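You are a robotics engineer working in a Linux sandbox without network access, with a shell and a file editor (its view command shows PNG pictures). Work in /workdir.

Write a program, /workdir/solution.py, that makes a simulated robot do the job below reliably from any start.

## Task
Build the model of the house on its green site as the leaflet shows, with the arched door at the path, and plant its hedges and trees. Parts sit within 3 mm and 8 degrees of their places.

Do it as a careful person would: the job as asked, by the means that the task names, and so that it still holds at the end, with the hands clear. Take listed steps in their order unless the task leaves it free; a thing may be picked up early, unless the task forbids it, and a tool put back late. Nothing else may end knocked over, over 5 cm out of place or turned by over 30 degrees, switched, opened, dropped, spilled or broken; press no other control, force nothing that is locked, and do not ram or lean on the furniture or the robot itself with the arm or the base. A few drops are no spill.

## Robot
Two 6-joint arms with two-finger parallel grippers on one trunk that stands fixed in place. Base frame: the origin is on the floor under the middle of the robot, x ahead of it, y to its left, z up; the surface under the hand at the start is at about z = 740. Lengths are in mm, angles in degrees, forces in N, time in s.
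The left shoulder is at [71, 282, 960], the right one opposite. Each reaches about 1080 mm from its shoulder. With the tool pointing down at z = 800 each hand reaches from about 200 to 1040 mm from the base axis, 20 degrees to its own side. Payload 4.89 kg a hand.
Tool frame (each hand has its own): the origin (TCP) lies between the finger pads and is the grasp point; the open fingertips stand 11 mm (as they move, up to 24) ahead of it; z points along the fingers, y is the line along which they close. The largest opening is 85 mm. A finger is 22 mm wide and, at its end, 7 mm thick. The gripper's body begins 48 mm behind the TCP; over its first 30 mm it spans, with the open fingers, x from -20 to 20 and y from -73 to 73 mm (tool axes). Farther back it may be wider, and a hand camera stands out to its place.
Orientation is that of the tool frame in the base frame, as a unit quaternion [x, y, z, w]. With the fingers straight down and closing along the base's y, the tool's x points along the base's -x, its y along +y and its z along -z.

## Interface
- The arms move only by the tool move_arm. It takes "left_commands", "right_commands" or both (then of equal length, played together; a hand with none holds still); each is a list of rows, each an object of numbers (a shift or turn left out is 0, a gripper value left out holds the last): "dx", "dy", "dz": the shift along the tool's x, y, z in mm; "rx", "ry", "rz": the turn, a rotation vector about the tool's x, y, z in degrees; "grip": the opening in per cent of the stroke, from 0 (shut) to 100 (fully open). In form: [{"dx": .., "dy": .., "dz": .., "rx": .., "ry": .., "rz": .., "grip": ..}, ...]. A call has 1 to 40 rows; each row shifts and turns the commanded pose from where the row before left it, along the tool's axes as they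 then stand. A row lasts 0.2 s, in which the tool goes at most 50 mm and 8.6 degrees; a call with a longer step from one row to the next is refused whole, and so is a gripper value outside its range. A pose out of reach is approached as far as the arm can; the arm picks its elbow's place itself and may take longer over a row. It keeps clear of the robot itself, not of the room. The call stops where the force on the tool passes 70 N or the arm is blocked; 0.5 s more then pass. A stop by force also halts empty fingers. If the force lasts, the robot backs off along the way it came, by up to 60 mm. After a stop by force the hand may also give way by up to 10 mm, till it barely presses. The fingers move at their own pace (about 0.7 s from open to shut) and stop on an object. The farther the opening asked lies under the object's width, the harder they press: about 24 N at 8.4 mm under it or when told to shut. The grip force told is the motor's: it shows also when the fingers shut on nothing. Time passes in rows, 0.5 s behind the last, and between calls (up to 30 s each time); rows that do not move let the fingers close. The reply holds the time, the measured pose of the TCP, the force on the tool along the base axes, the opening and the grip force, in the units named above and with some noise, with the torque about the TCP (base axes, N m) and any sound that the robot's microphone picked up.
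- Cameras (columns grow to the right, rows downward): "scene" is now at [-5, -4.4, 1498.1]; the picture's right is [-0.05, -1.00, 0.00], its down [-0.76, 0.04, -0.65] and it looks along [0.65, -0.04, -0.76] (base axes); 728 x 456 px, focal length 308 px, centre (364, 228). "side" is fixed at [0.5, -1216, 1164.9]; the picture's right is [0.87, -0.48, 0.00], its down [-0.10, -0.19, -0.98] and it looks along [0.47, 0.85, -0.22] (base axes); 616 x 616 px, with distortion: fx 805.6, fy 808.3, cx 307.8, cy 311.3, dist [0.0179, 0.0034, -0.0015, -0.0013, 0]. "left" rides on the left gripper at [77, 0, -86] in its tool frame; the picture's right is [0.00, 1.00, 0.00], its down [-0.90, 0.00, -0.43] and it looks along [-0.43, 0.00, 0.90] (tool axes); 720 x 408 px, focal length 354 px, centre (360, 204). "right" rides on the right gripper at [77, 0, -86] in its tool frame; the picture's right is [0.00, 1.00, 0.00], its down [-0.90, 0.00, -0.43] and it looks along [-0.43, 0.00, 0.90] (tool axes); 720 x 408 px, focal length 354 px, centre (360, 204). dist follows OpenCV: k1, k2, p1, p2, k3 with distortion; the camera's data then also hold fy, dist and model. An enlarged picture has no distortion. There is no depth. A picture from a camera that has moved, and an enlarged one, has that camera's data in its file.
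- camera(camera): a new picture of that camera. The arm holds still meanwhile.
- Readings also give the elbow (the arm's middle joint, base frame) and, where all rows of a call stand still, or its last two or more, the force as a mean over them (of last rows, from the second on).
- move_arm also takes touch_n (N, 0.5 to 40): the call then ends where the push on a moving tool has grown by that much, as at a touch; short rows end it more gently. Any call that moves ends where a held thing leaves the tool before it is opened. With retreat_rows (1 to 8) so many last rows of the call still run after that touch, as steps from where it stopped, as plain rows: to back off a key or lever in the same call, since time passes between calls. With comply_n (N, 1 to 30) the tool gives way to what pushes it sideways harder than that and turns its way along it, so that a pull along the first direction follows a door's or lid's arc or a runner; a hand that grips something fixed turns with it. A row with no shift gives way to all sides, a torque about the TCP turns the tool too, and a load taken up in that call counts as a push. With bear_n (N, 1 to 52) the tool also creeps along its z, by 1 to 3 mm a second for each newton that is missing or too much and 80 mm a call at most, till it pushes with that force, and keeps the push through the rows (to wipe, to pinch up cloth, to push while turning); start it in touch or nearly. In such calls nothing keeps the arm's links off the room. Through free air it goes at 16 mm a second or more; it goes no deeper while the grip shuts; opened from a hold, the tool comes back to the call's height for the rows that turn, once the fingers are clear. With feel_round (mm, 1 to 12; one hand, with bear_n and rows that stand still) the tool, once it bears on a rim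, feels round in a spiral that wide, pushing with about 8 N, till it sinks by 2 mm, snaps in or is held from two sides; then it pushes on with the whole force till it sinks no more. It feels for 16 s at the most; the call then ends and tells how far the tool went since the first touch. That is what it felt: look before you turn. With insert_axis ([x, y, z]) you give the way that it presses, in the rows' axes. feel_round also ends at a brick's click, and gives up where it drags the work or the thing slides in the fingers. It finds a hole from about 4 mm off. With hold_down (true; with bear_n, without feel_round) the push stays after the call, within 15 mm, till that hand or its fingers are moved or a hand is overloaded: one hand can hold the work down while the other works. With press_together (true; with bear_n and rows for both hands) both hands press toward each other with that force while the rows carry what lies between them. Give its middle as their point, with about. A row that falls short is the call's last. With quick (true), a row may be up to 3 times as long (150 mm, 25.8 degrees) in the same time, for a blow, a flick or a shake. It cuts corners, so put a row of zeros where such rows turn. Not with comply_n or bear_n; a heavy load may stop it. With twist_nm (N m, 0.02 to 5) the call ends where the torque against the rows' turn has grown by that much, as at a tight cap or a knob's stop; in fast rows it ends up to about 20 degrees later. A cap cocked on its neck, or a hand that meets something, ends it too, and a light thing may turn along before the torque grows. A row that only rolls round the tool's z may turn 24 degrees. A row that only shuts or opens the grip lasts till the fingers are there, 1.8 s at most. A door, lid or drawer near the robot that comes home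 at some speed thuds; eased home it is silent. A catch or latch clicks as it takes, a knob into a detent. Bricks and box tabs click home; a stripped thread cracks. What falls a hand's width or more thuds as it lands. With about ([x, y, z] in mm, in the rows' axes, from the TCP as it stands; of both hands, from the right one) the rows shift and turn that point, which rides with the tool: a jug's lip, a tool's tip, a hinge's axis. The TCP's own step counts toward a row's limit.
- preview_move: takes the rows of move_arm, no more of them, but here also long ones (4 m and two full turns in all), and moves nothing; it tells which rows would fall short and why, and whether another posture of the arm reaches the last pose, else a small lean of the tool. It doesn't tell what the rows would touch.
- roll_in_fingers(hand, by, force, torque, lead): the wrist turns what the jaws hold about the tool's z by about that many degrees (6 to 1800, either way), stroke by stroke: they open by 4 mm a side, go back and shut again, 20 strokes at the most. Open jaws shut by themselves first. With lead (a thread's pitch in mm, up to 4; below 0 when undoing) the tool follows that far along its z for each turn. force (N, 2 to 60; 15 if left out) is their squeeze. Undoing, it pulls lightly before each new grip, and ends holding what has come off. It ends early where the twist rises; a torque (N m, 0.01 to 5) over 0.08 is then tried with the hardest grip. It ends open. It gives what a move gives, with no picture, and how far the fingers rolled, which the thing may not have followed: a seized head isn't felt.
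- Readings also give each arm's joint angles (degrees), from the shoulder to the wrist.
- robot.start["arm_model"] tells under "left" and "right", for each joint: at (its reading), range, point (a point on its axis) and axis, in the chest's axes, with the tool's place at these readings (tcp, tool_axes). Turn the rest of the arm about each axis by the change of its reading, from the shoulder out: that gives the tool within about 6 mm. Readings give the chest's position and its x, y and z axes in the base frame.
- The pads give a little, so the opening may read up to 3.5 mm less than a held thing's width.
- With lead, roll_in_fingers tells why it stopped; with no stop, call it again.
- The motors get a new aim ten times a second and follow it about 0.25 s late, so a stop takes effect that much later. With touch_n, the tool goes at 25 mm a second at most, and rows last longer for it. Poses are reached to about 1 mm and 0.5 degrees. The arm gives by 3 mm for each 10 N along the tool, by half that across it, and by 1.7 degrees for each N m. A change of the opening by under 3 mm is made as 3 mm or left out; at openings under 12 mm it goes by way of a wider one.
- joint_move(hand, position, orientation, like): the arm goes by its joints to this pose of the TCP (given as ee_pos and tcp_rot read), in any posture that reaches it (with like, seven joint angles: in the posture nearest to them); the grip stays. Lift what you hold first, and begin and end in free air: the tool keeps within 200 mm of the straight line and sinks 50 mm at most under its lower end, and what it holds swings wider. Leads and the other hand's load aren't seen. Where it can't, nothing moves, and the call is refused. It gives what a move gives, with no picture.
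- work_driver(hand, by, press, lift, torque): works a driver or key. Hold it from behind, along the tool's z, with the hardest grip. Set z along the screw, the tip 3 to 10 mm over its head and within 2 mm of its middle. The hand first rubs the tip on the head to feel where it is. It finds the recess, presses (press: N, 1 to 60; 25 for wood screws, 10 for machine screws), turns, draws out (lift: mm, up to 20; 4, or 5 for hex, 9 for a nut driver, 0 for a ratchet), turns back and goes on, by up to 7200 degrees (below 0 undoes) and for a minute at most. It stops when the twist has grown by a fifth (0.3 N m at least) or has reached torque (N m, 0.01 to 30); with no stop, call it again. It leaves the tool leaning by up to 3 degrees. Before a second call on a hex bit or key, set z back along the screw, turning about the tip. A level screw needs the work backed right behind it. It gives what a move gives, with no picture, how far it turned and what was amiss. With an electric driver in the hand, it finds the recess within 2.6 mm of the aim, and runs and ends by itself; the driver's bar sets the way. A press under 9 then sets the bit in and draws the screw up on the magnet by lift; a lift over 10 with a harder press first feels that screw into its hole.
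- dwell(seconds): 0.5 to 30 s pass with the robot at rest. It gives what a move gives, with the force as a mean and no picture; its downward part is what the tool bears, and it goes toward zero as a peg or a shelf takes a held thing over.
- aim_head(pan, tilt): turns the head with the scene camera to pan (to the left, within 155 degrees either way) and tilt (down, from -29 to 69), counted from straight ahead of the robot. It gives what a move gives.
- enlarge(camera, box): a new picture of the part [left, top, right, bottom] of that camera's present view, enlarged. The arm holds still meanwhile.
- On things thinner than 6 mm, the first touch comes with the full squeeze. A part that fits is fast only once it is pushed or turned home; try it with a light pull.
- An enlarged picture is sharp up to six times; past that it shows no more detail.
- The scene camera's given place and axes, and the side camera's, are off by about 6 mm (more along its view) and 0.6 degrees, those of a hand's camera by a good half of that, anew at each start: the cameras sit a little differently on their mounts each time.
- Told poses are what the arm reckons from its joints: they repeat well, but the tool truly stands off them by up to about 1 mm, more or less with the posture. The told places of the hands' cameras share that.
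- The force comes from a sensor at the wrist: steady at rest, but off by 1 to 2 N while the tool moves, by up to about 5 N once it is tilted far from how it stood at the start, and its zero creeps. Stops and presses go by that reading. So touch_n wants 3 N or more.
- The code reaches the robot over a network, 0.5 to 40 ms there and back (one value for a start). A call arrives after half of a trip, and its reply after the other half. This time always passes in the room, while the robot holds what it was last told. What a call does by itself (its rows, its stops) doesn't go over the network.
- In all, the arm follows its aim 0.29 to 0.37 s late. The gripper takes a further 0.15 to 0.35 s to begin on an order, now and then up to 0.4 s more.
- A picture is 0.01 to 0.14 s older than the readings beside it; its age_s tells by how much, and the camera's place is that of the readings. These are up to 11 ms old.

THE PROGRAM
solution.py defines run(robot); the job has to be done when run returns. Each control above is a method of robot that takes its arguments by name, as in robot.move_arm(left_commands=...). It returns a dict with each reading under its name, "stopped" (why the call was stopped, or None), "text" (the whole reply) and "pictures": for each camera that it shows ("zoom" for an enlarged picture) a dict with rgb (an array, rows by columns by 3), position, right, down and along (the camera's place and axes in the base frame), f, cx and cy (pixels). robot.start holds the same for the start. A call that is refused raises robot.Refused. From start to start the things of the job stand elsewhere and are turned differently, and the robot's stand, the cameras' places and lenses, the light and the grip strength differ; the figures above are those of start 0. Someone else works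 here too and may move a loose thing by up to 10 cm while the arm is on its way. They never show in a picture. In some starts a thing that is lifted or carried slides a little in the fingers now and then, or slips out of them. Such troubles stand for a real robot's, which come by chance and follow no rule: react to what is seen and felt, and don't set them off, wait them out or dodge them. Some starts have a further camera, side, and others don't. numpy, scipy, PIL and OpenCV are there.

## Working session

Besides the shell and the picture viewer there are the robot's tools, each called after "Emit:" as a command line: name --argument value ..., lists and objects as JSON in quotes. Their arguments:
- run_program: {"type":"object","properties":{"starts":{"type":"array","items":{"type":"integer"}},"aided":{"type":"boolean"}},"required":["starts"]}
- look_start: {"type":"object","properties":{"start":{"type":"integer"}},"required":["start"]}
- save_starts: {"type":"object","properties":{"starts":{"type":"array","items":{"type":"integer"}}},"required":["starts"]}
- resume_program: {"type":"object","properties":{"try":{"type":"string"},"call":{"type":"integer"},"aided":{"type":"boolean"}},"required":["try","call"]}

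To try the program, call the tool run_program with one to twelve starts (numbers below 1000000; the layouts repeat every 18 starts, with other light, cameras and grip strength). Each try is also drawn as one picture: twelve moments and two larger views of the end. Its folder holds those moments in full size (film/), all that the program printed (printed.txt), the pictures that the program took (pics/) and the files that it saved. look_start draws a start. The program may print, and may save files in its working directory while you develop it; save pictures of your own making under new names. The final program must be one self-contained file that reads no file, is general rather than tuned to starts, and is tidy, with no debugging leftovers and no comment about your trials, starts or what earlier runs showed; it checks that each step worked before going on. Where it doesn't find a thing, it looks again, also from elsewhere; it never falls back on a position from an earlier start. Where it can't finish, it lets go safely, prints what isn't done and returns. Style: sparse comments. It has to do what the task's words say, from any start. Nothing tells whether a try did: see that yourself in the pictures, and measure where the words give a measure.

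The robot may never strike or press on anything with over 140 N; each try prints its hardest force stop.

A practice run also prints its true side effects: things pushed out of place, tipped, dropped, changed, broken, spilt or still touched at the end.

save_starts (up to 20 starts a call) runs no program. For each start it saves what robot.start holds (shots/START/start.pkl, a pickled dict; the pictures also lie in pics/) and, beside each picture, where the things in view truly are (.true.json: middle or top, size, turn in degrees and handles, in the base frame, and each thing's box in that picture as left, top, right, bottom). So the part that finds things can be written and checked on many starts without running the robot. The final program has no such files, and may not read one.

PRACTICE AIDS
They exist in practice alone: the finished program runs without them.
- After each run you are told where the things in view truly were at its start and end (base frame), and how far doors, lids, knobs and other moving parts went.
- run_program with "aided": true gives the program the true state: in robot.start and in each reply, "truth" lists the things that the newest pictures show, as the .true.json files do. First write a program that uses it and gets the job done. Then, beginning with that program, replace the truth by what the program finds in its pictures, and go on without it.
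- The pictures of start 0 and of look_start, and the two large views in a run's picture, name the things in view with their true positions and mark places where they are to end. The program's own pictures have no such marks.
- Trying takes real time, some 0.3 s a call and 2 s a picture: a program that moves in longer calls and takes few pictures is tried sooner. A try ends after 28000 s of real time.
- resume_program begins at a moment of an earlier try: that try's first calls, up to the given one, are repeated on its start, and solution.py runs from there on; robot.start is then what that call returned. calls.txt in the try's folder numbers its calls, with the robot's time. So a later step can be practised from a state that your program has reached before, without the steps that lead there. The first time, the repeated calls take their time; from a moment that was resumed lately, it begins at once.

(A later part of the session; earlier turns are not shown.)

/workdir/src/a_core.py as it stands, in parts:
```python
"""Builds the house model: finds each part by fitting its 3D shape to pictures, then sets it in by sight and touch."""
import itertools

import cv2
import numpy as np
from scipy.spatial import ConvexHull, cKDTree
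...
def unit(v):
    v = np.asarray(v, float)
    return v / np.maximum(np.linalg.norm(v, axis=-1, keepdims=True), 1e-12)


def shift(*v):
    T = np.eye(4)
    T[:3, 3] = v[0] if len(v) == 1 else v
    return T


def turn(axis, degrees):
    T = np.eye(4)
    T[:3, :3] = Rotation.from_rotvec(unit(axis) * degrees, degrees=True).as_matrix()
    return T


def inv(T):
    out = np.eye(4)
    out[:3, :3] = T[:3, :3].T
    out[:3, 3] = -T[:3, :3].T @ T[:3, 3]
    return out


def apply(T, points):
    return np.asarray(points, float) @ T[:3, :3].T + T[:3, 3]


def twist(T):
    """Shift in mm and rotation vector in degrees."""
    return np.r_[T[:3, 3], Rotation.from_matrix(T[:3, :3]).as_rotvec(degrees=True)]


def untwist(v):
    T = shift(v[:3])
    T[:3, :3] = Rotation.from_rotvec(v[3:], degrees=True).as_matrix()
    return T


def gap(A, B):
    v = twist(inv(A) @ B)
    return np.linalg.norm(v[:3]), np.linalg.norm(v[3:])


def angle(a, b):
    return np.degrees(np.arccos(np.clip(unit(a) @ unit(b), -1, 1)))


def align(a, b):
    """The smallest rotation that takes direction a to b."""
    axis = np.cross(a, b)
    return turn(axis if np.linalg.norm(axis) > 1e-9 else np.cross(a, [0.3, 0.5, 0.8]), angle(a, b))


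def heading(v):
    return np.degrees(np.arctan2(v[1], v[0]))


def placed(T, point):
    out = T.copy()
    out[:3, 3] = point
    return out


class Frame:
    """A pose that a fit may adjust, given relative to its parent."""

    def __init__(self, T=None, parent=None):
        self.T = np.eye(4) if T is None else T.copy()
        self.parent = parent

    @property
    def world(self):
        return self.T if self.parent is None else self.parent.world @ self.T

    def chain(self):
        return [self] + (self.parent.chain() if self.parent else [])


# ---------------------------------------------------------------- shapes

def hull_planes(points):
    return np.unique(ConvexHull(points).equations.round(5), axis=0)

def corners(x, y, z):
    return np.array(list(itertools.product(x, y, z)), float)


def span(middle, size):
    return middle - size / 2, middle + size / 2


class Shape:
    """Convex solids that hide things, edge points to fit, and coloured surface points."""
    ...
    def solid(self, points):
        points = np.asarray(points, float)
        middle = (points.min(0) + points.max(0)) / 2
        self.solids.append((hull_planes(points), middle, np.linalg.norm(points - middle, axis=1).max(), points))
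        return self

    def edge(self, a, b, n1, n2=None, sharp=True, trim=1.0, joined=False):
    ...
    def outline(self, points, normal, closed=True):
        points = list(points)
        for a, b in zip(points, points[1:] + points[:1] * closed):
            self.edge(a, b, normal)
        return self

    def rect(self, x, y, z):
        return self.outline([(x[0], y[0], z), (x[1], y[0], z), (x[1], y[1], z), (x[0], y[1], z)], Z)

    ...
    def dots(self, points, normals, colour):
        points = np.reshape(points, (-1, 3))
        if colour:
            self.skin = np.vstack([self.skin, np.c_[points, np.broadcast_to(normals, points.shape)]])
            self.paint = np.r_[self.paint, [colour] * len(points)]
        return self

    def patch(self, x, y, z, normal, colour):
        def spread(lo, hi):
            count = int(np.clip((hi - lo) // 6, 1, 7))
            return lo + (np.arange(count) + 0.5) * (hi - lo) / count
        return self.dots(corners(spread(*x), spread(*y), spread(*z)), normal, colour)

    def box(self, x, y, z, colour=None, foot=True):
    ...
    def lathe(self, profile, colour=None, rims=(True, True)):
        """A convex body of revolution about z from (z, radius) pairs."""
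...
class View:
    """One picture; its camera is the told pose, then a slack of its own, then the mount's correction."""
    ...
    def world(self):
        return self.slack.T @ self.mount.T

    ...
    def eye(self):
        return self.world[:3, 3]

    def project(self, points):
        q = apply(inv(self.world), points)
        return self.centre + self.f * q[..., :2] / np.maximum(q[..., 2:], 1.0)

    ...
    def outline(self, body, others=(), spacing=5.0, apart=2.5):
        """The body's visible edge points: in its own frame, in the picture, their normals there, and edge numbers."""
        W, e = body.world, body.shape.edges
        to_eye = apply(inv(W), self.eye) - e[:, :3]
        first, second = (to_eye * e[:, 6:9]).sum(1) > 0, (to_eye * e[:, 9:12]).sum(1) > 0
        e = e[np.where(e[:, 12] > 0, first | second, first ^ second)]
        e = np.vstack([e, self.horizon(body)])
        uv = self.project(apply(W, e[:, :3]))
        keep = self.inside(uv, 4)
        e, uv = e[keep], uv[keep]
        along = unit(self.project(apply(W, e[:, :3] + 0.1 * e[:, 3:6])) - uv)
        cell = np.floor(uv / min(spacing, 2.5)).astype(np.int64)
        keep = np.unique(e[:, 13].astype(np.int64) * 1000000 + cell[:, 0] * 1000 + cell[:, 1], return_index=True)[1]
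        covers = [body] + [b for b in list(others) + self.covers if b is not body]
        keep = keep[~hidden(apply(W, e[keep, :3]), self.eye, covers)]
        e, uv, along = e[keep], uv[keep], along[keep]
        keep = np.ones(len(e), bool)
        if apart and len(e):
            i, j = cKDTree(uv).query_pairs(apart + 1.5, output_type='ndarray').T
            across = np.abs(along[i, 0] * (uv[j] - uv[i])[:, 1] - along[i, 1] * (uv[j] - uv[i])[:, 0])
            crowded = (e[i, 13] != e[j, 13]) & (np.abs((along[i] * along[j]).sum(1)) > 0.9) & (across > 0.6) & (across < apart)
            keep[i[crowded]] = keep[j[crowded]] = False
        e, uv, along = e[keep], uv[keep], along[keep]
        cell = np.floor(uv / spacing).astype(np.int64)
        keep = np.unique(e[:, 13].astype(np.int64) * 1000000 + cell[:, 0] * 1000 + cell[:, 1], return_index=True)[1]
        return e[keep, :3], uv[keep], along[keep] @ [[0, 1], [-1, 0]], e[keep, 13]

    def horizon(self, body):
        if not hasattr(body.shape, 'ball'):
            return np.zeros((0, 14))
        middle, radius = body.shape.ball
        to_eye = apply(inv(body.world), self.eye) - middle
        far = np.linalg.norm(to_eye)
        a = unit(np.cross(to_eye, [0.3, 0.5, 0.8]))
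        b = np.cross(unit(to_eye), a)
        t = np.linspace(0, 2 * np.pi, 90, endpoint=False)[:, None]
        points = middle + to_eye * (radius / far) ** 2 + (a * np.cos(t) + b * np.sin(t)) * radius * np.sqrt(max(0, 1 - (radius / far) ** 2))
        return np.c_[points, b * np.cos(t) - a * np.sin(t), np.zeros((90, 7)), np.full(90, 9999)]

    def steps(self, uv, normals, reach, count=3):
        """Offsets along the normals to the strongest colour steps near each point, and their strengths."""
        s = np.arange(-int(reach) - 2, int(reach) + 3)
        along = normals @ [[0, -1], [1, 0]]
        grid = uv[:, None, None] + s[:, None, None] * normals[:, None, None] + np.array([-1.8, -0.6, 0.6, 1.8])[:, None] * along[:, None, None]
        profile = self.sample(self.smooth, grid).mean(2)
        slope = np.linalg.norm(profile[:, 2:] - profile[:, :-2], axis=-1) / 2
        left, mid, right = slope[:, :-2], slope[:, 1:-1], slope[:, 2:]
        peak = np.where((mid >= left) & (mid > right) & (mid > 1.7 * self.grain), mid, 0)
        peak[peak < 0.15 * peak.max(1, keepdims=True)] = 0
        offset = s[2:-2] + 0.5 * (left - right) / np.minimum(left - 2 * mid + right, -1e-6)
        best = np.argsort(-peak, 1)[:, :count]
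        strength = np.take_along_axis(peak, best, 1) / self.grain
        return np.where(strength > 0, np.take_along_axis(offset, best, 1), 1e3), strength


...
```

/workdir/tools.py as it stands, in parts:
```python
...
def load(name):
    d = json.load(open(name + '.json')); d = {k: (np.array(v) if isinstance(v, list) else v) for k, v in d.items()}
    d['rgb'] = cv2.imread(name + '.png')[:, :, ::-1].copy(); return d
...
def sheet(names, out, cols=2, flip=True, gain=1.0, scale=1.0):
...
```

View /workdir/v/grip.png

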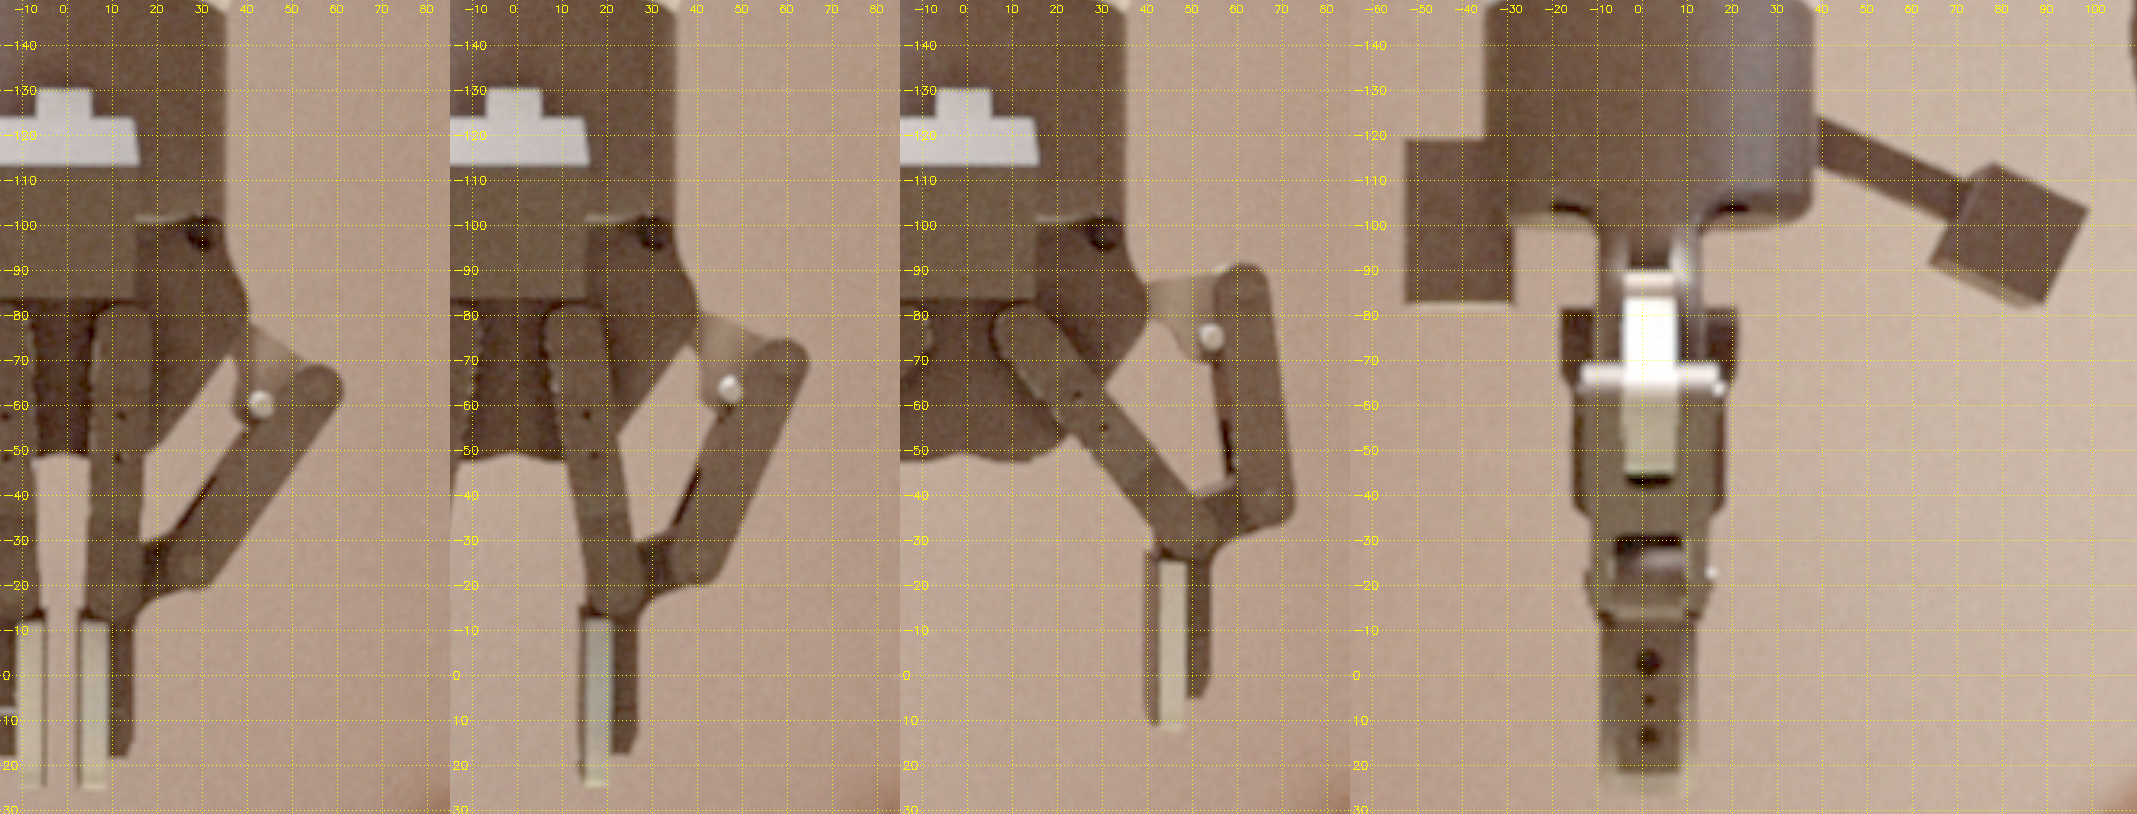

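```bash
cd /workdir && python3 - <<'EOF'
s=open('src/a_core.py').read()
s=s.replace('''import itertools

import cv2''','''import itertools
from functools import cached_property, lru_cache

import cv2''')
s=s.replace('''    T[:3, :3] = Rotation.from_rotvec(unit(axis) * degrees, degrees=True).as_matrix()
''','''    T[:3, :3] = cv2.Rodrigues(unit(axis) * np.radians(degrees))[0]
''')
s=s.replace('''    T[:3, :3] = Rotation.from_rotvec(v[3:], degrees=True).as_matrix()
''','''    T[:3, :3] = cv2.Rodrigues(np.radians(v[3:]))[0]
''')
s=s.replace('''    @property
    def hull(self):
        return np.vstack([solid[3] for solid in self.solids])


class Body(Frame):
    """A shape at a pose; a body with a ball adds that sphere's outline to its edges."""

    def __init__(self, shape, T=None, parent=None):
        super().__init__(T, parent)
        self.shape = shape
''','''    @cached_property
    def hull(self):
        return np.vstack([solid[3] for solid in self.solids])

    @cached_property
    def middle(self):
        return (self.hull.min(0) + self.hull.max(0)) / 2

    @cached_property
    def radius(self):
        return np.linalg.norm(self.hull - self.middle, axis=1).max()

    @cached_property
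    def cloud(self):
        """Points along the edges of the solids."""
        out = []
        for _, _, radius, points in self.solids:
            for i, j in {tuple(sorted(p)) for face in ConvexHull(points).simplices for p in itertools.combinations(face, 2)}:
                count = int(np.linalg.norm(points[i] - points[j]) / max(4, radius / 12)) + 2
                out.append(np.linspace(points[i], points[j], count))
        out = np.vstack(out)
        return out[np.unique((out / 2).round(), axis=0, return_index=True)[1]]

    def distance(self, points, limit):
        """The least distance of the points from the solids, negative inside; limit at the most."""
        for planes, middle, radius, _ in self.solids:
            to = points - middle
            near = points[np.einsum('ij,ij->i', to, to) < (radius + max(limit, 0)) ** 2]
            if len(near):
                limit = min(limit, (near @ planes[:, :3].T + planes[:, 3]).max(1).min())
        return limit


class Body(Frame):
    def __init__(self, shape, T=None, parent=None):
        super().__init__(T, parent)
        self.shape = shape

    @property
    def middle(self):
        return apply(self.world, self.shape.middle)


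def clearance(shape, T, bodies, limit=10.0):
    """The least gap between a shape at T and the bodies; limit at the most."""
    for body in bodies:
        other, to_other = body.shape, inv(body.world) @ T
        if np.linalg.norm(apply(to_other, shape.middle) - other.middle) < shape.radius + other.radius + limit:
            limit = other.distance(apply(to_other, shape.cloud), limit)
            limit = shape.distance(apply(inv(to_other), other.cloud), limit)
    return limit
''')
s=s.replace('''        e = np.vstack([e, self.horizon(body)])
''','')
a=s.index('    def horizon(self, body):'); b=s.index('    def steps(self')
s=s[:a]+s[b:]
open('src/a_core.py','w').write(s)
EOF
cat > src/b_models.py <<'EOF'


# ---------------------------------------------------------------- the gripper

DOWN = turn(Y, 180)
CAMERA = shift(77, 0, -86) @ turn(Y, -25.5) @ turn(Z, 90)


def tip(opening):
    """How far the fingertips stand ahead of the TCP."""
    return np.sqrt(57.5 ** 2 - (opening / 2 - 5.7) ** 2) - 33


@lru_cache(None)
def gripper(opening, grow=0.0):
    shape, half, end = Shape(), opening / 2, tip(opening)
    for side in (-1, 1):
        def block(x, y, z):
            return corners((-x - grow, x + grow), np.multiply(y, side), z)
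        pad = (half - grow / 2, half + 7 + grow)
        shape.solid(np.r_[block(11, pad, (end - 37.5, end - 2.5)), block(8.5, pad, (end + grow,))])
        shape.solid(block(7, (half + 6, half + 12.5 + grow), (end - 40, end - 6.5 + grow)))
        shape.solid(np.r_[block(13, (half + 1, half + 14), (end - 38,)), block(14, (half + 31 + grow,), (end - 44,)),
                          block(17, (62 + opening / 7,), (-60, -70 - opening / 4)), block(20, (6, 40), (-80,))])
    shape.solid(np.r_[corners((-20, 20), (-20, 20), (-48,)), corners((-20, 20), (-41, 41), (-78, -101))])
    ring = np.array([[np.cos(t), np.sin(t), 0] for t in np.arange(8) * np.pi / 4])
    shape.solid(np.r_[ring * 40 - Z * 100, ring * 42 - Z * 142, ring * 50 - Z * 200])
    shape.solid(corners((-54, -29), (-17, 17), (-121, -82)))
    if not grow:
        shape.solid(np.r_[corners((64, 92), (-14, 14), (-82,)), corners((38, 100), (-14, 14), (-103, -123))])
    return shape


# ---------------------------------------------------------------- the kit

BOARD, TABLE = -22, -34
STANDS = [(x, 242, 140) for x in (63, 20, -23, -66)] + [(x, 384, 95) for x in (63, 20, -23, -66)] + [(-109, 384, 60)]
COLUMN_HOLES = [(-184.5, 406), (-184.5, 354)]
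RACK_HOLES = [(x, -415.6) for x in (5.4, -74.6, -154.6)]


def grooved(shape, z):
    return shape.rect(span(0, 108.5), span(0, 140.5), z).rect(span(0, 95.5), span(0, 127.5), z)


def site_shape():
    """The site's own frame lies on its top, in the middle of the house, with x away from the path."""
    shape = grooved(Shape().box((-145, 75), (-160, 140), (BOARD, 0)), 0)
    shape.rect(span(0, 56.5), span(38, 22.5), 0).rect(span(0, 60.5), span(-18, 6.5), 0)
    floor = [(-145, -44.2), (-96.2, -44.2), (-96.2, -78.2), (62.3, -78.2), (62.3, 78.2), (-96.2, 78.2), (-96.2, -1.9), (-145, -1.9)]
    shape.outline([(x, y, 0) for x, y in floor], Z, closed=False)
    for y in (75, -100):
        shape.rect(span(-127, 16.5), span(y, 70.5), 0)
    for x, y in ((-84, 60), (-84, -60), (35, 112), (40, -122), (-45, -122)):
        shape.ring(x, y, 0, 3.6)
    shape.patch((-105, 70), (-155, -85), (0, 0), Z, 'lawn').patch((-105, 70), (85, 135), (0, 0), Z, 'lawn')
    return shape.patch((-92, -60), (-50, 50), (0, 0), Z, 'white').patch((-42, 42), (-8, 20), (0, 0), Z, 'white')


def tray_shape():
    """The board that the site lies on, with the stands for the parts."""
    shape = Shape().box((-240, 90), (-460, 440), (TABLE, BOARD))
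    for x, y, length in STANDS:
        shape.box(span(x, 17.5), span(y, length + 8), (BOARD, -11.3))
    return shape.box((-195.5, -173.5), (340, 420), (BOARD, -7.2)).box((-170, 20.5), (-427.7, -403.5), (BOARD, -7.2))


def wall_shape(length, height, colour, panes=(), arches=()):
    shape = Shape().box(span(0, length), (-3, 3), (0, height))
    u, z = corners(np.linspace(3 - length / 2, length / 2 - 3, length // 9), (0,), np.linspace(3, height - 3, 8)).T[::2]
    plain = np.ones(len(u), bool)
    for (u0, u1, z0, z1), side in itertools.product(list(panes) + list(arches), (-1, 1)):
        y, r = 3 * side, (u1 - u0) / 2
        if (u0, u1, z0, z1) in arches:
            top = [(u0 + r + r * np.cos(t), y, z1 - r + r * np.sin(t)) for t in np.linspace(0, np.pi, 7)]
        else:
            top = [(u1, y, z1), (u0, y, z1)]
        shape.outline([(u0, y, z0), (u1, y, z0)] + top, Y * side)
        shape.dots(corners((u0 + r / 2, u1 - r / 2), (2 * side,), (0.6 * z0 + 0.4 * z1,)), Y * side, 'dark')
        plain &= (np.abs(u - u0 - r) > r + 1.5) | (z < z0 - 1.5) | (z > z1 + 1.5)
    for side in (-1, 1):
        shape.dots(np.c_[u, 0 * u + 3 * side, z][plain][::2], Y * side, colour)
        shape.patch(span(side * length / 2, 0), (0, 0), (8, height), X * side, colour)
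    return shape.patch(span(0, length), (0, 0), (height, height), Z, colour)


def glazing(*bands):
    return [span(u, 22) + band for u in (-27, 0, 27) for band in bands]


def stairs_shape():
    shape, heights = Shape(), [0] + list(range(13, 56, 7))
    profile = [(-28, 0, 0)]
    for k in range(7):
        x = 8 * k - 28
        shape.solid(corners((x, 28), (-11, 11), heights[k:k + 2]))
        profile += [(x, 0, heights[k + 1]), (x + 8, 0, heights[k + 1])]
        shape.dots((x + 4, 0, heights[k + 1]), Z, 'tan').dots((x, 0, heights[k + 1] - 3.5), -X, 'tan')
        shape.dots((28, 0, heights[k + 1] - 3.5), X, 'tan').dots((x + 4, 0, 0), -Z, 'tan')
        for side in (-1, 1):
            shape.dots(corners((x + 4,), (11 * side,), (5, heights[k + 1] - 4)), Y * side, 'tan')
    profile = np.array(profile + [(28, 0, 0)], float)
    ends = np.roll(profile, -1, 0)
    normals = np.cross(ends - profile, Y)
    for k, (a, b) in enumerate(zip(profile, ends)):
        shape.edge(a - 11 * Y, a + 11 * Y, normals[k - 1], normals[k])
        for side in (-1, 1):
            shape.edge(a + 11 * side * Y, b + 11 * side * Y, normals[k], Y * side)
    return shape


def canopy_shape():
    shape = grooved(Shape().box((-96, 60), (-76, 76), (6, 15.5)), 15.5).box((-29, 5), (-11, 11), (15.5, 51), 'tan')
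    shape.patch((-92, -58), (-72, 72), (15.5, 15.5), Z, 'white').patch((-44, 44), (-60, 60), (15.5, 15.5), Z, 'white')
    return shape.solid(corners((-47, 47), (-63, 63), (0, 6)))


def roof_shape():
    shape = Shape().box((-60, 60), (-76, 76), (6, 15), 'slate').box((-14, 14), (-18, 18), (15, 33))
    shape.rect(span(27.8, 18.7), span(45.9, 18.7), 15)
    for y in (-8, 8):
        shape.rect((-10.8, 10.8), span(y, 13.5), 33).dots(corners((-5, 5), (y,), (33,)), Z, 'dark')
    return shape.solid(corners((-47, 47), (-63, 63), (0, 6)))


def hedge_shape():
    ridge = [(-34.3, -5, 23.5), (34.3, -5, 23.5), (34.3, 5, 23.5), (-34.3, 5, 23.5)]
    shape = Shape().box((-35, 35), (-8, 8), (0, 20), 'leaf').solid(np.r_[corners((-35, 35), (-8, 8), (20,)), ridge])
    return shape.outline(ridge, Z).patch((-34, 34), (0, 0), (23.5, 23.5), Z, 'leaf')


def pegged(colour=None):
    return Shape().lathe([(0, 2.4), (1.7, 3.5), (11, 3.5)], colour, (True, False))


def column_shape():
    shape = pegged().lathe([(11, 7), (15, 7)], 'white').lathe([(15, 5), (66, 5)], 'white', (False, False))
    return shape.lathe([(66, 7), (69, 7)], 'white')


def tree_shape(crown):
    shape = pegged('bark').lathe([(11, 6.5), (13.5, 6.5), (16.6, 3.5)], 'bark', (True, False))
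    return shape.lathe([(16.6, 3.5), (crown[0][0], 3.5)], 'bark', (False, False)).lathe(crown, 'leaf', (False, False))
EOF
cat > src/c_arms.py <<'EOF'


# ---------------------------------------------------------------- the arms

class Trouble(Exception):
    """A step did not go as it should."""


def between(A, B, s, spin=0.0):
    """The pose a share s of the way from A to B; spin adds whole turns about the tool's z."""
    lean = align(A[:3, 2], B[:3, 2])
    roll = heading(A[:3, :3].T @ lean[:3, :3].T @ B[:3, 0])
    T = untwist(twist(lean) * s) @ A @ turn(Z, (roll + spin) * s)
    return placed(T, A[:3, 3] + s * (B[:3, 3] - A[:3, 3]))


def line(A, B, step=45.0, swing=7.5, spin=0.0):
    far, turned = gap(A, B)
    if spin:
        turned = 360 - turned + 2 * angle(A[:3, 2], B[:3, 2])
    count = int(max(far / step, turned / swing)) + 1
    return [between(A, B, (k + 1) / count, spin) for k in range(count)]


class Arm:
    def __init__(self, robot, side):
        self.robot, self.side = robot, side
        self.mount = Frame()
        self.read(robot.start)
        self.aim = self.pose
        model = robot.start['arm_model'][side]
        chest = np.array(robot.start['chest axes'], float)
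        self.live = [k for k, (low, high) in enumerate(model['range']) if high > low]
        self.limits = np.array(model['range'], float)[self.live]
        self.points = np.array(model['point'], float)[self.live] @ chest + robot.start['chest position']
        self.axes = unit(np.array(model['axis'], float)[self.live] @ chest)
        self.zero, self.zero_pose = self.joints, self.pose
        self.outward = np.sign(self.points[0, 1])
        self.home = shift(self.points[0] + [360, 190 * self.outward, 110]) @ DOWN

    def read(self, reply):
        self.reply = reply
        self.pose = shift(reply[self.side + '_ee_pos'])
        self.pose[:3, :3] = Rotation.from_quat(reply[self.side + '_tcp_rot']).as_matrix()
        self.force = np.array(reply[self.side + '_force'], float)
        self.width = reply[self.side + '_gripper_width']

    @property
    def joints(self):
        return np.array(self.reply[self.side + '_joint angles'], float)[self.live]

    def forward(self, joints):
        T, points, axes = np.eye(4), [], []
        for point, axis, change in zip(self.points, self.axes, joints - self.zero):
            points.append(apply(T, point))
            axes.append(T[:3, :3] @ axis)
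            step = turn(axis, change)
            T = T @ placed(step, point - step[:3, :3] @ point)
        return T @ self.zero_pose, np.array(points), np.array(axes)

    def trace(self, joints, poses):
        """The joint angles at the end of a run of poses, or None where the arm cannot follow; the last joint is unbounded."""
        for goal in poses:
            for _ in range(12):
                T, points, axes = self.forward(joints)
                miss = np.r_[(goal[:3, 3] - T[:3, 3]) / 300, np.radians(twist(goal @ inv(T))[3:])]
                if np.abs(miss).max() < 0.002:
                    break
                J = np.c_[np.cross(axes, T[:3, 3] - points) / 300, axes].T
                joints = joints + np.degrees(np.clip(np.linalg.solve(J.T @ J + 1e-4 * np.eye(6), J.T @ miss), -0.4, 0.4))
            else:
                return None
            room = np.minimum(joints - self.limits[:, 0], self.limits[:, 1] - joints)
            if room[:-1].min() < 14 or np.linalg.norm(np.cross(axes[3], axes[5])) < 0.3:
                return None
        return joints

    def reaches(self, T, obstacles=()):
        """Whether the tool can work at T, with the wrist clear of the obstacles."""
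        joints = self.trace(self.zero, line(self.zero_pose, T, 250, 60))
        if joints is None or abs((joints[-1] + 180) % 360 - 180) > self.limits[-1, 1] - 7:
            return False
        _, points, _ = self.forward(joints)
        wrist = np.vstack([np.linspace(a, b, 4) for a, b in zip(points[2:], points[3:])])
        return all(body.shape.distance(apply(inv(body.world), wrist), 70) >= 70 for body in obstacles)

    def way(self, start, joints, goal):
        """Poses from start to goal that keep the wrist within its stops, and the joint angles at the end."""
        roll = heading(start[:3, :3].T @ align(goal[:3, 2], start[:3, 2])[:3, :3] @ goal[:3, 0])
        for spin in (0, -360 * np.sign(roll)):
            poses = line(start, goal, spin=spin)
            end = self.trace(joints, poses[3::4] + poses[-1:])
            if end is not None and abs(end[-1]) < self.limits[-1, 1] - 1:
                return poses, end
        raise Trouble('out of reach')

    def send(self, poses, rest=0, **options):
        """Runs through the poses, one a row; tells whether the arm got to the end."""
        rows = []
        for A, B in zip([self.aim] + poses, poses):
            rows.append(dict(zip(('dx', 'dy', 'dz', 'rx', 'ry', 'rz'), twist(inv(A) @ B).tolist())))
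        rows += [{}] * rest
        for k in range(0, len(rows), 40):
            self.read(self.robot.move_arm(**{self.side + '_commands': rows[k:k + 40]}, **options))
            self.aim = (poses[:k + 40] or [self.aim])[-1]
            far, turned = gap(self.pose, self.aim)
            if self.reply['stopped'] or far > 6 or turned > 3:
                self.aim = self.pose
                return False
        return True

    def go(self, *goals, rest=1):
        poses, joints, start = [], self.joints, self.aim
        for goal in goals:
            more, joints = self.way(start, joints, goal)
            poses, start = poses + more, goal
        if not self.send(poses, rest):
            raise Trouble('stopped on the way')

    def settle(self, goal, within=0.5):
        """Takes out what the arm still misses of a pose in free air."""
        for _ in range(3):
            far, turned = gap(self.pose, goal)
            if far < within and turned < within / 2:
                break
            self.aim = self.pose
            self.send(line(self.aim, goal, 10, 2), rest=2)

    def feel(self, goal, force=5.0, step=4.0):
        """Moves straight toward a pose; tells whether something was touched first."""
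        return not self.send(line(self.aim, goal, step, 2), touch_n=force)

    def grip(self, opening):
        self.read(self.robot.move_arm(**{self.side + '_commands': [{'grip': float(np.clip(opening / 0.85, 0, 100))}, {}]}))
EOF
cat > build.sh <<'EOF'
#!/bin/bash
# usage: build.sh [extra file]
cd /workdir; cat src/[a-z]_*.py $1 > solution.py; cat src/[a-z]_*.py > lib.py
EOF
chmod +x build.sh; ./build.sh; python3 - <<'EOF'
import sys,pickle,time; sys.path.insert(0,'/workdir')
from lib import *
np.set_printoptions(suppress=True,precision=3,linewidth=200)
print(CAMERA, tip(85.4),tip(6))
class R: start=pickle.load(open('/workdir/shots/1/start.pkl','rb'))
for side in ('left','right'):
    a=Arm(R,side); print(a.home[:3,3])
    t=time.time()
    for p in [(763,334,800),(835,212,800),(950,420*a.outward,800),(965,420*a.outward,800),(975,420*a.outward,800),(300,0,900)]:
        print(p,a.reaches(shift(p)@DOWN),a.trace(a.zero,line(a.zero_pose,shift(p)@DOWN,250,60)))
    print(time.time()-t)
t=time.time(); g=gripper(20); print(len(g.cloud),time.time()-t)
tr=Body(tray_shape()); s=Body(site_shape()); print(len(tr.shape.cloud),len(s.shape.cloud))
t=time.time(); print(clearance(g,shift(0,0,30)@DOWN,[tr,s]),time.time()-t)
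for f in (stairs_shape,canopy_shape,roof_shape,hedge_shape,column_shape): print(len(f().edges),len(f().skin),len(f().cloud))
w=wall_shape(95,66,'blue',glazing((12,47),(51,60))); print(len(w.edges),len(w.skin))
EOF
```

```text
[[  0.     -0.903  -0.431  77.   ]
 [  1.      0.      0.      0.   ]
 [  0.     -0.431   0.903 -86.   ]
 [  0.      0.      0.      1.   ]] 11.014202253363628 24.436573713967306
[ 419.8  610.  1070. ]
(763, 334, 800) True [ -3.927  41.642  85.409 126.951  90.     -3.927]
(835, 212, 800) True [  5.417  53.073  63.281 116.254  90.003   5.417]
(950, np.float64(420.0), 800) True [ -8.654  68.37   32.719 100.989  89.998  -8.654]
(965, np.float64(420.0), 800) True [-8.51  72.624 24.067 96.59  89.998 -8.51 ]
(975, np.float64(420.0), 800) True [-8.416 76.549 16.029 92.478 89.998 -8.416]
(300, 0, 900) True [ 44.187   7.393 120.339 127.632  90.015  44.187]
0.044136762619018555
[ 419.8 -610.  1070. ]
(763, 334, 800) False None
(835, 212, 800) False None
(950, np.float64(-420.0), 800) True [ -8.643  68.338  32.644 100.983  90.     -8.643]
(965, np.float64(-420.0), 800) True [-8.499 72.449 24.293 96.743 90.    -8.499]
(975, np.float64(-420.0), 800) False None
(300, 0, 900) True [ 44.182   7.355 120.285 127.641  90.     44.182]
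0.05887770652770996
2385 0.010451793670654297
2404 256
5.661008031183528 0.0018072128295898438
700 56 631
2520 194 639
1600 130 612
550 89 289
2520 76 370
1604 77
```

```bash
cd /workdir && cat > x_collect.py <<'EOF'


import json
def save(name, pic):
    cv2.imwrite(name + '.png', pic['rgb'][:, :, ::-1])
    json.dump({k: (np.asarray(v).tolist()) for k, v in pic.items() if k != 'rgb'}, open(name + '.json', 'w'))
def look_pose(target, far, yaw, pitch):
    T = turn(Z, yaw) @ turn(Y, 25.5 - pitch) @ DOWN
    return placed(T, target - apply(T @ CAMERA, Z * far))
def run(robot):
    arms = [Arm(robot, 'left'), Arm(robot, 'right')]
    w = [t for t in robot.start['truth'] if t['name'] == 'stone wall'][0]
    S = shift(np.array(w['centre']) - [20, 242, 14])
    for a in arms: a.go(a.home)
    pic = robot.camera(camera='scene')['pictures']['scene']; save('S', pic)
    v = View(pic, Frame())
    for k, (p, wide) in enumerate([((-80, 300, 0), 500), ((-80, 0, 0), 500), ((-80, -300, 0), 500), ((130, 0, 80), 800), ((-35, -10, 0), 400)]):
        P = apply(S, p); c = v.project(P); h = np.array([1, 456 / 728]) * wide / 2 * v.f / ((P - v.eye) @ v.world[:3, 2])
        save(f'S{k}', robot.enlarge(camera='scene', box=np.r_[c - h, c + h].tolist())['pictures']['zoom'])
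    for a in arms:
        o = a.outward
        for k, (yaw, pitch) in enumerate([(-90 * o, 30), (-20 * o, 48), (-20 * o, 12), (70 * o, 25)]):
            for s in np.linspace(1, 0, 11):
                T = look_pose(apply(S, (-35, -10, 0)), 290, -50 * o + s * (yaw + 50 * o), pitch)
                if a.reaches(T): break
            a.go(T, rest=3); print(a.side, k, s, T[:3, 3].round())
            save(f'{a.side}{k}', robot.camera(camera=a.side)['pictures'][a.side])
        for k, p in enumerate([(-150, 20 * o, -22), (-80, 300 * o, -22)]):
            T = look_pose(apply(S, p), 360, 0, 20); a.go(T, rest=3)
            save(f'{a.side}top{k}', robot.camera(camera=a.side)['pictures'][a.side])
        a.go(a.home)
EOF
./build.sh x_collect.py
```

```text
(no output)
```

Emit:
run_program --starts '[0,9]' --aided true

```text
start 0: the program ran to its end; ended at 50 s after 34 calls; force stops 0; side effects: none; picture: runs/011_start0/film.png
truly, at the start (base frame, mm): arched wall middle [763.0, 192.0, 788.0], turned -90.0 degrees; stone wall middle [720.0, 192.0, 788.0], turned -90.0 degrees; long slatted wall middle [677.0, 192.0, 782.0], turned -90.0 degrees; long slatted wall middle [634.0, 192.0, 782.0], turned -90.0 degrees; short white wall middle [763.0, 334.0, 788.0], turned -90.0 degrees; tall glazed wall middle [720.0, 334.0, 788.0], turned -90.0 degrees; short slatted wall middle [677.0, 334.0, 782.0], turned -90.0 degrees; low glazed wall middle [634.0, 334.0, 782.0], turned -90.0 degrees; partition middle [591.0, 334.0, 784.0], turned -90.0 degrees; staircase middle [510.0, 144.0, 779.0], turned -34.0 degrees; porch column middle [515.0, 356.0, 790.0], turned -90.0 degrees; porch column middle [515.0, 304.0, 790.0], turned -90.0 degrees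; canopy floor middle [698.0, -347.0, 777.0], turned 9.0 degrees; flat roof middle [530.0, -322.0, 768.0], turned -90.0 degrees; chimney middle [565.0, 235.0, 774.0], turned -90.0 degrees; hedge middle [516.0, 66.0, 764.0], turned -89.0 degrees
truly, at the end (base frame, mm): arched wall middle [763.0, 192.0, 788.0], turned -90.0 degrees; stone wall middle [720.0, 192.0, 788.0], turned -90.0 degrees; long slatted wall middle [677.0, 192.0, 782.0], turned -90.0 degrees; long slatted wall middle [634.0, 192.0, 782.0], turned -90.0 degrees; short white wall middle [763.0, 334.0, 788.0], turned -90.0 degrees; tall glazed wall middle [720.0, 334.0, 788.0], turned -90.0 degrees; short slatted wall middle [677.0, 334.0, 782.0], turned -90.0 degrees; low glazed wall middle [634.0, 334.0, 782.0], turned -90.0 degrees; partition middle [591.0, 334.0, 784.0], turned -90.0 degrees; staircase middle [510.0, 144.0, 779.0], turned -34.0 degrees; porch column middle [515.0, 356.0, 790.0], turned -90.0 degrees; porch column middle [515.0, 304.0, 790.0], turned -90.0 degrees; canopy floor middle [698.0, -347.0, 777.0], turned 9.0 degrees; flat roof middle [530.0, -322.0, 768.0], turned -90.0 degrees; chimney middle [565.0, 235.0, 774.0], turned -90.0 degrees; hedge middle [516.0, 66.0, 764.0], turned -89.0 degrees
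left 0 1.0 [665.   1. 945.]
left 1 1.0 [560. -22. 918.]
left 2 1.0 [660. -58. 956.]
left 3 1.0 [ 649. -104.  950.]
right 0 1.0 [ 665. -121.  945.]
right 1 1.0 [560. -98. 918.]
right 2 1.0 [660. -62. 956.]
right 3 1.0 [649. -16. 950.]

start 9: the program ran to its end; ended at 50 s after 34 calls; force stops 0; side effects: none; picture: runs/011_start9/film.png
truly, at the start (base frame, mm): arched wall middle [763.0, 142.0, 788.0], turned -90.0 degrees; stone wall middle [720.0, 142.0, 788.0], turned -90.0 degrees; long slatted wall middle [677.0, 142.0, 782.0], turned -90.0 degrees; long slatted wall middle [634.0, 142.0, 782.0], turned -90.0 degrees; short white wall middle [763.0, 284.0, 788.0], turned -90.0 degrees; tall glazed wall middle [720.0, 284.0, 788.0], turned -90.0 degrees; short slatted wall middle [677.0, 284.0, 782.0], turned -90.0 degrees; low glazed wall middle [634.0, 284.0, 782.0], turned -90.0 degrees; partition middle [591.0, 284.0, 784.0], turned -90.0 degrees; staircase middle [505.0, 183.0, 779.0], turned 65.0 degrees; porch column middle [515.0, 306.0, 790.0], turned -90.0 degrees; porch column middle [515.0, 254.0, 790.0], turned -90.0 degrees; canopy floor middle [703.0, -372.0, 777.0], turned -90.0 degrees; flat roof middle [519.0, -362.0, 768.0], turned 77.0 degrees; chimney middle [565.0, 185.0, 774.0], turned -90.0 degrees; hedge middle [462.0, 37.0, 764.0], turned -21.0 degrees
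truly, at the end (base frame, mm): arched wall middle [763.0, 142.0, 788.0], turned -90.0 degrees; stone wall middle [720.0, 142.0, 788.0], turned -90.0 degrees; long slatted wall middle [677.0, 142.0, 782.0], turned -90.0 degrees; long slatted wall middle [634.0, 142.0, 782.0], turned -90.0 degrees; short white wall middle [763.0, 284.0, 788.0], turned -90.0 degrees; tall glazed wall middle [720.0, 284.0, 788.0], turned -90.0 degrees; short slatted wall middle [677.0, 284.0, 782.0], turned -90.0 degrees; low glazed wall middle [634.0, 284.0, 782.0], turned -90.0 degrees; partition middle [591.0, 284.0, 784.0], turned -90.0 degrees; staircase middle [505.0, 183.0, 779.0], turned 65.0 degrees; porch column middle [515.0, 306.0, 790.0], turned -90.0 degrees; porch column middle [515.0, 254.0, 790.0], turned -90.0 degrees; canopy floor middle [703.0, -372.0, 777.0], turned -90.0 degrees; flat roof middle [519.0, -362.0, 768.0], turned 77.0 degrees; chimney middle [565.0, 185.0, 774.0], turned -90.0 degrees; hedge middle [462.0, 37.0, 764.0], turned -21.0 degrees
left 0 1.0 [665. -49. 945.]
left 1 1.0 [560. -72. 918.]
left 2 1.0 [ 660. -108.  956.]
left 3 1.0 [ 649. -154.  950.]
right 0 1.0 [ 665. -171.  945.]
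right 1 1.0 [ 560. -148.  918.]
right 2 1.0 [ 660. -112.  956.]
right 3 1.0 [649. -66. 950.]
```

```bash
cd /workdir && python3 -c "
from tools import *
d='runs/011_start9/'
sheet([d+n for n in ['S','S0','S1','S2','S3','left0','left1','right3','righttop1']],'v/a.png',cols=3,flip=False,scale=0.75)
"; sed -i 's/; print(a.side, k, s, T\[:3, 3\].round())//' x_collect.py; ./build.sh x_collect.py
```

```text
(no output)
```

View /workdir/v/a.png

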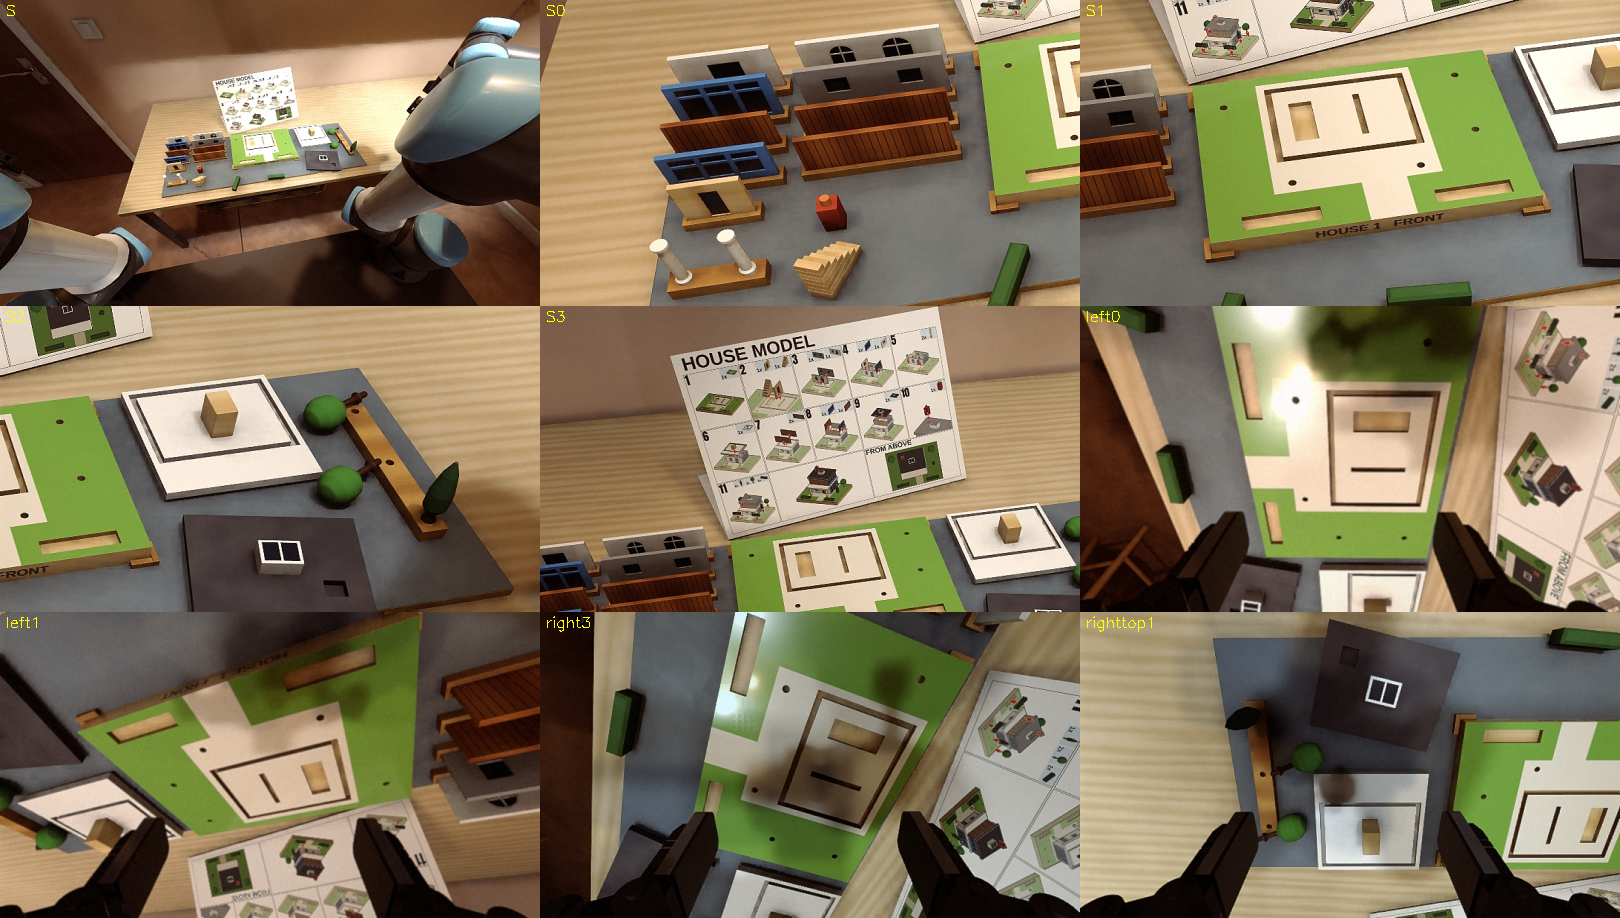

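```bash
cd /workdir && sed -i 's/\[360, 190 \* self.outward, 110\]/[290, 270 * self.outward, 110]/' src/c_arms.py && sed -i 's/((-80, 300, 0), 500), ((-80, 0, 0), 500), ((-80, -300, 0), 500)/((-115, 290, 0), 620), ((-115, 0, 0), 620), ((-115, -310, 0), 620)/' x_collect.py && ./build.sh x_collect.py
```

```text
(no output)
```

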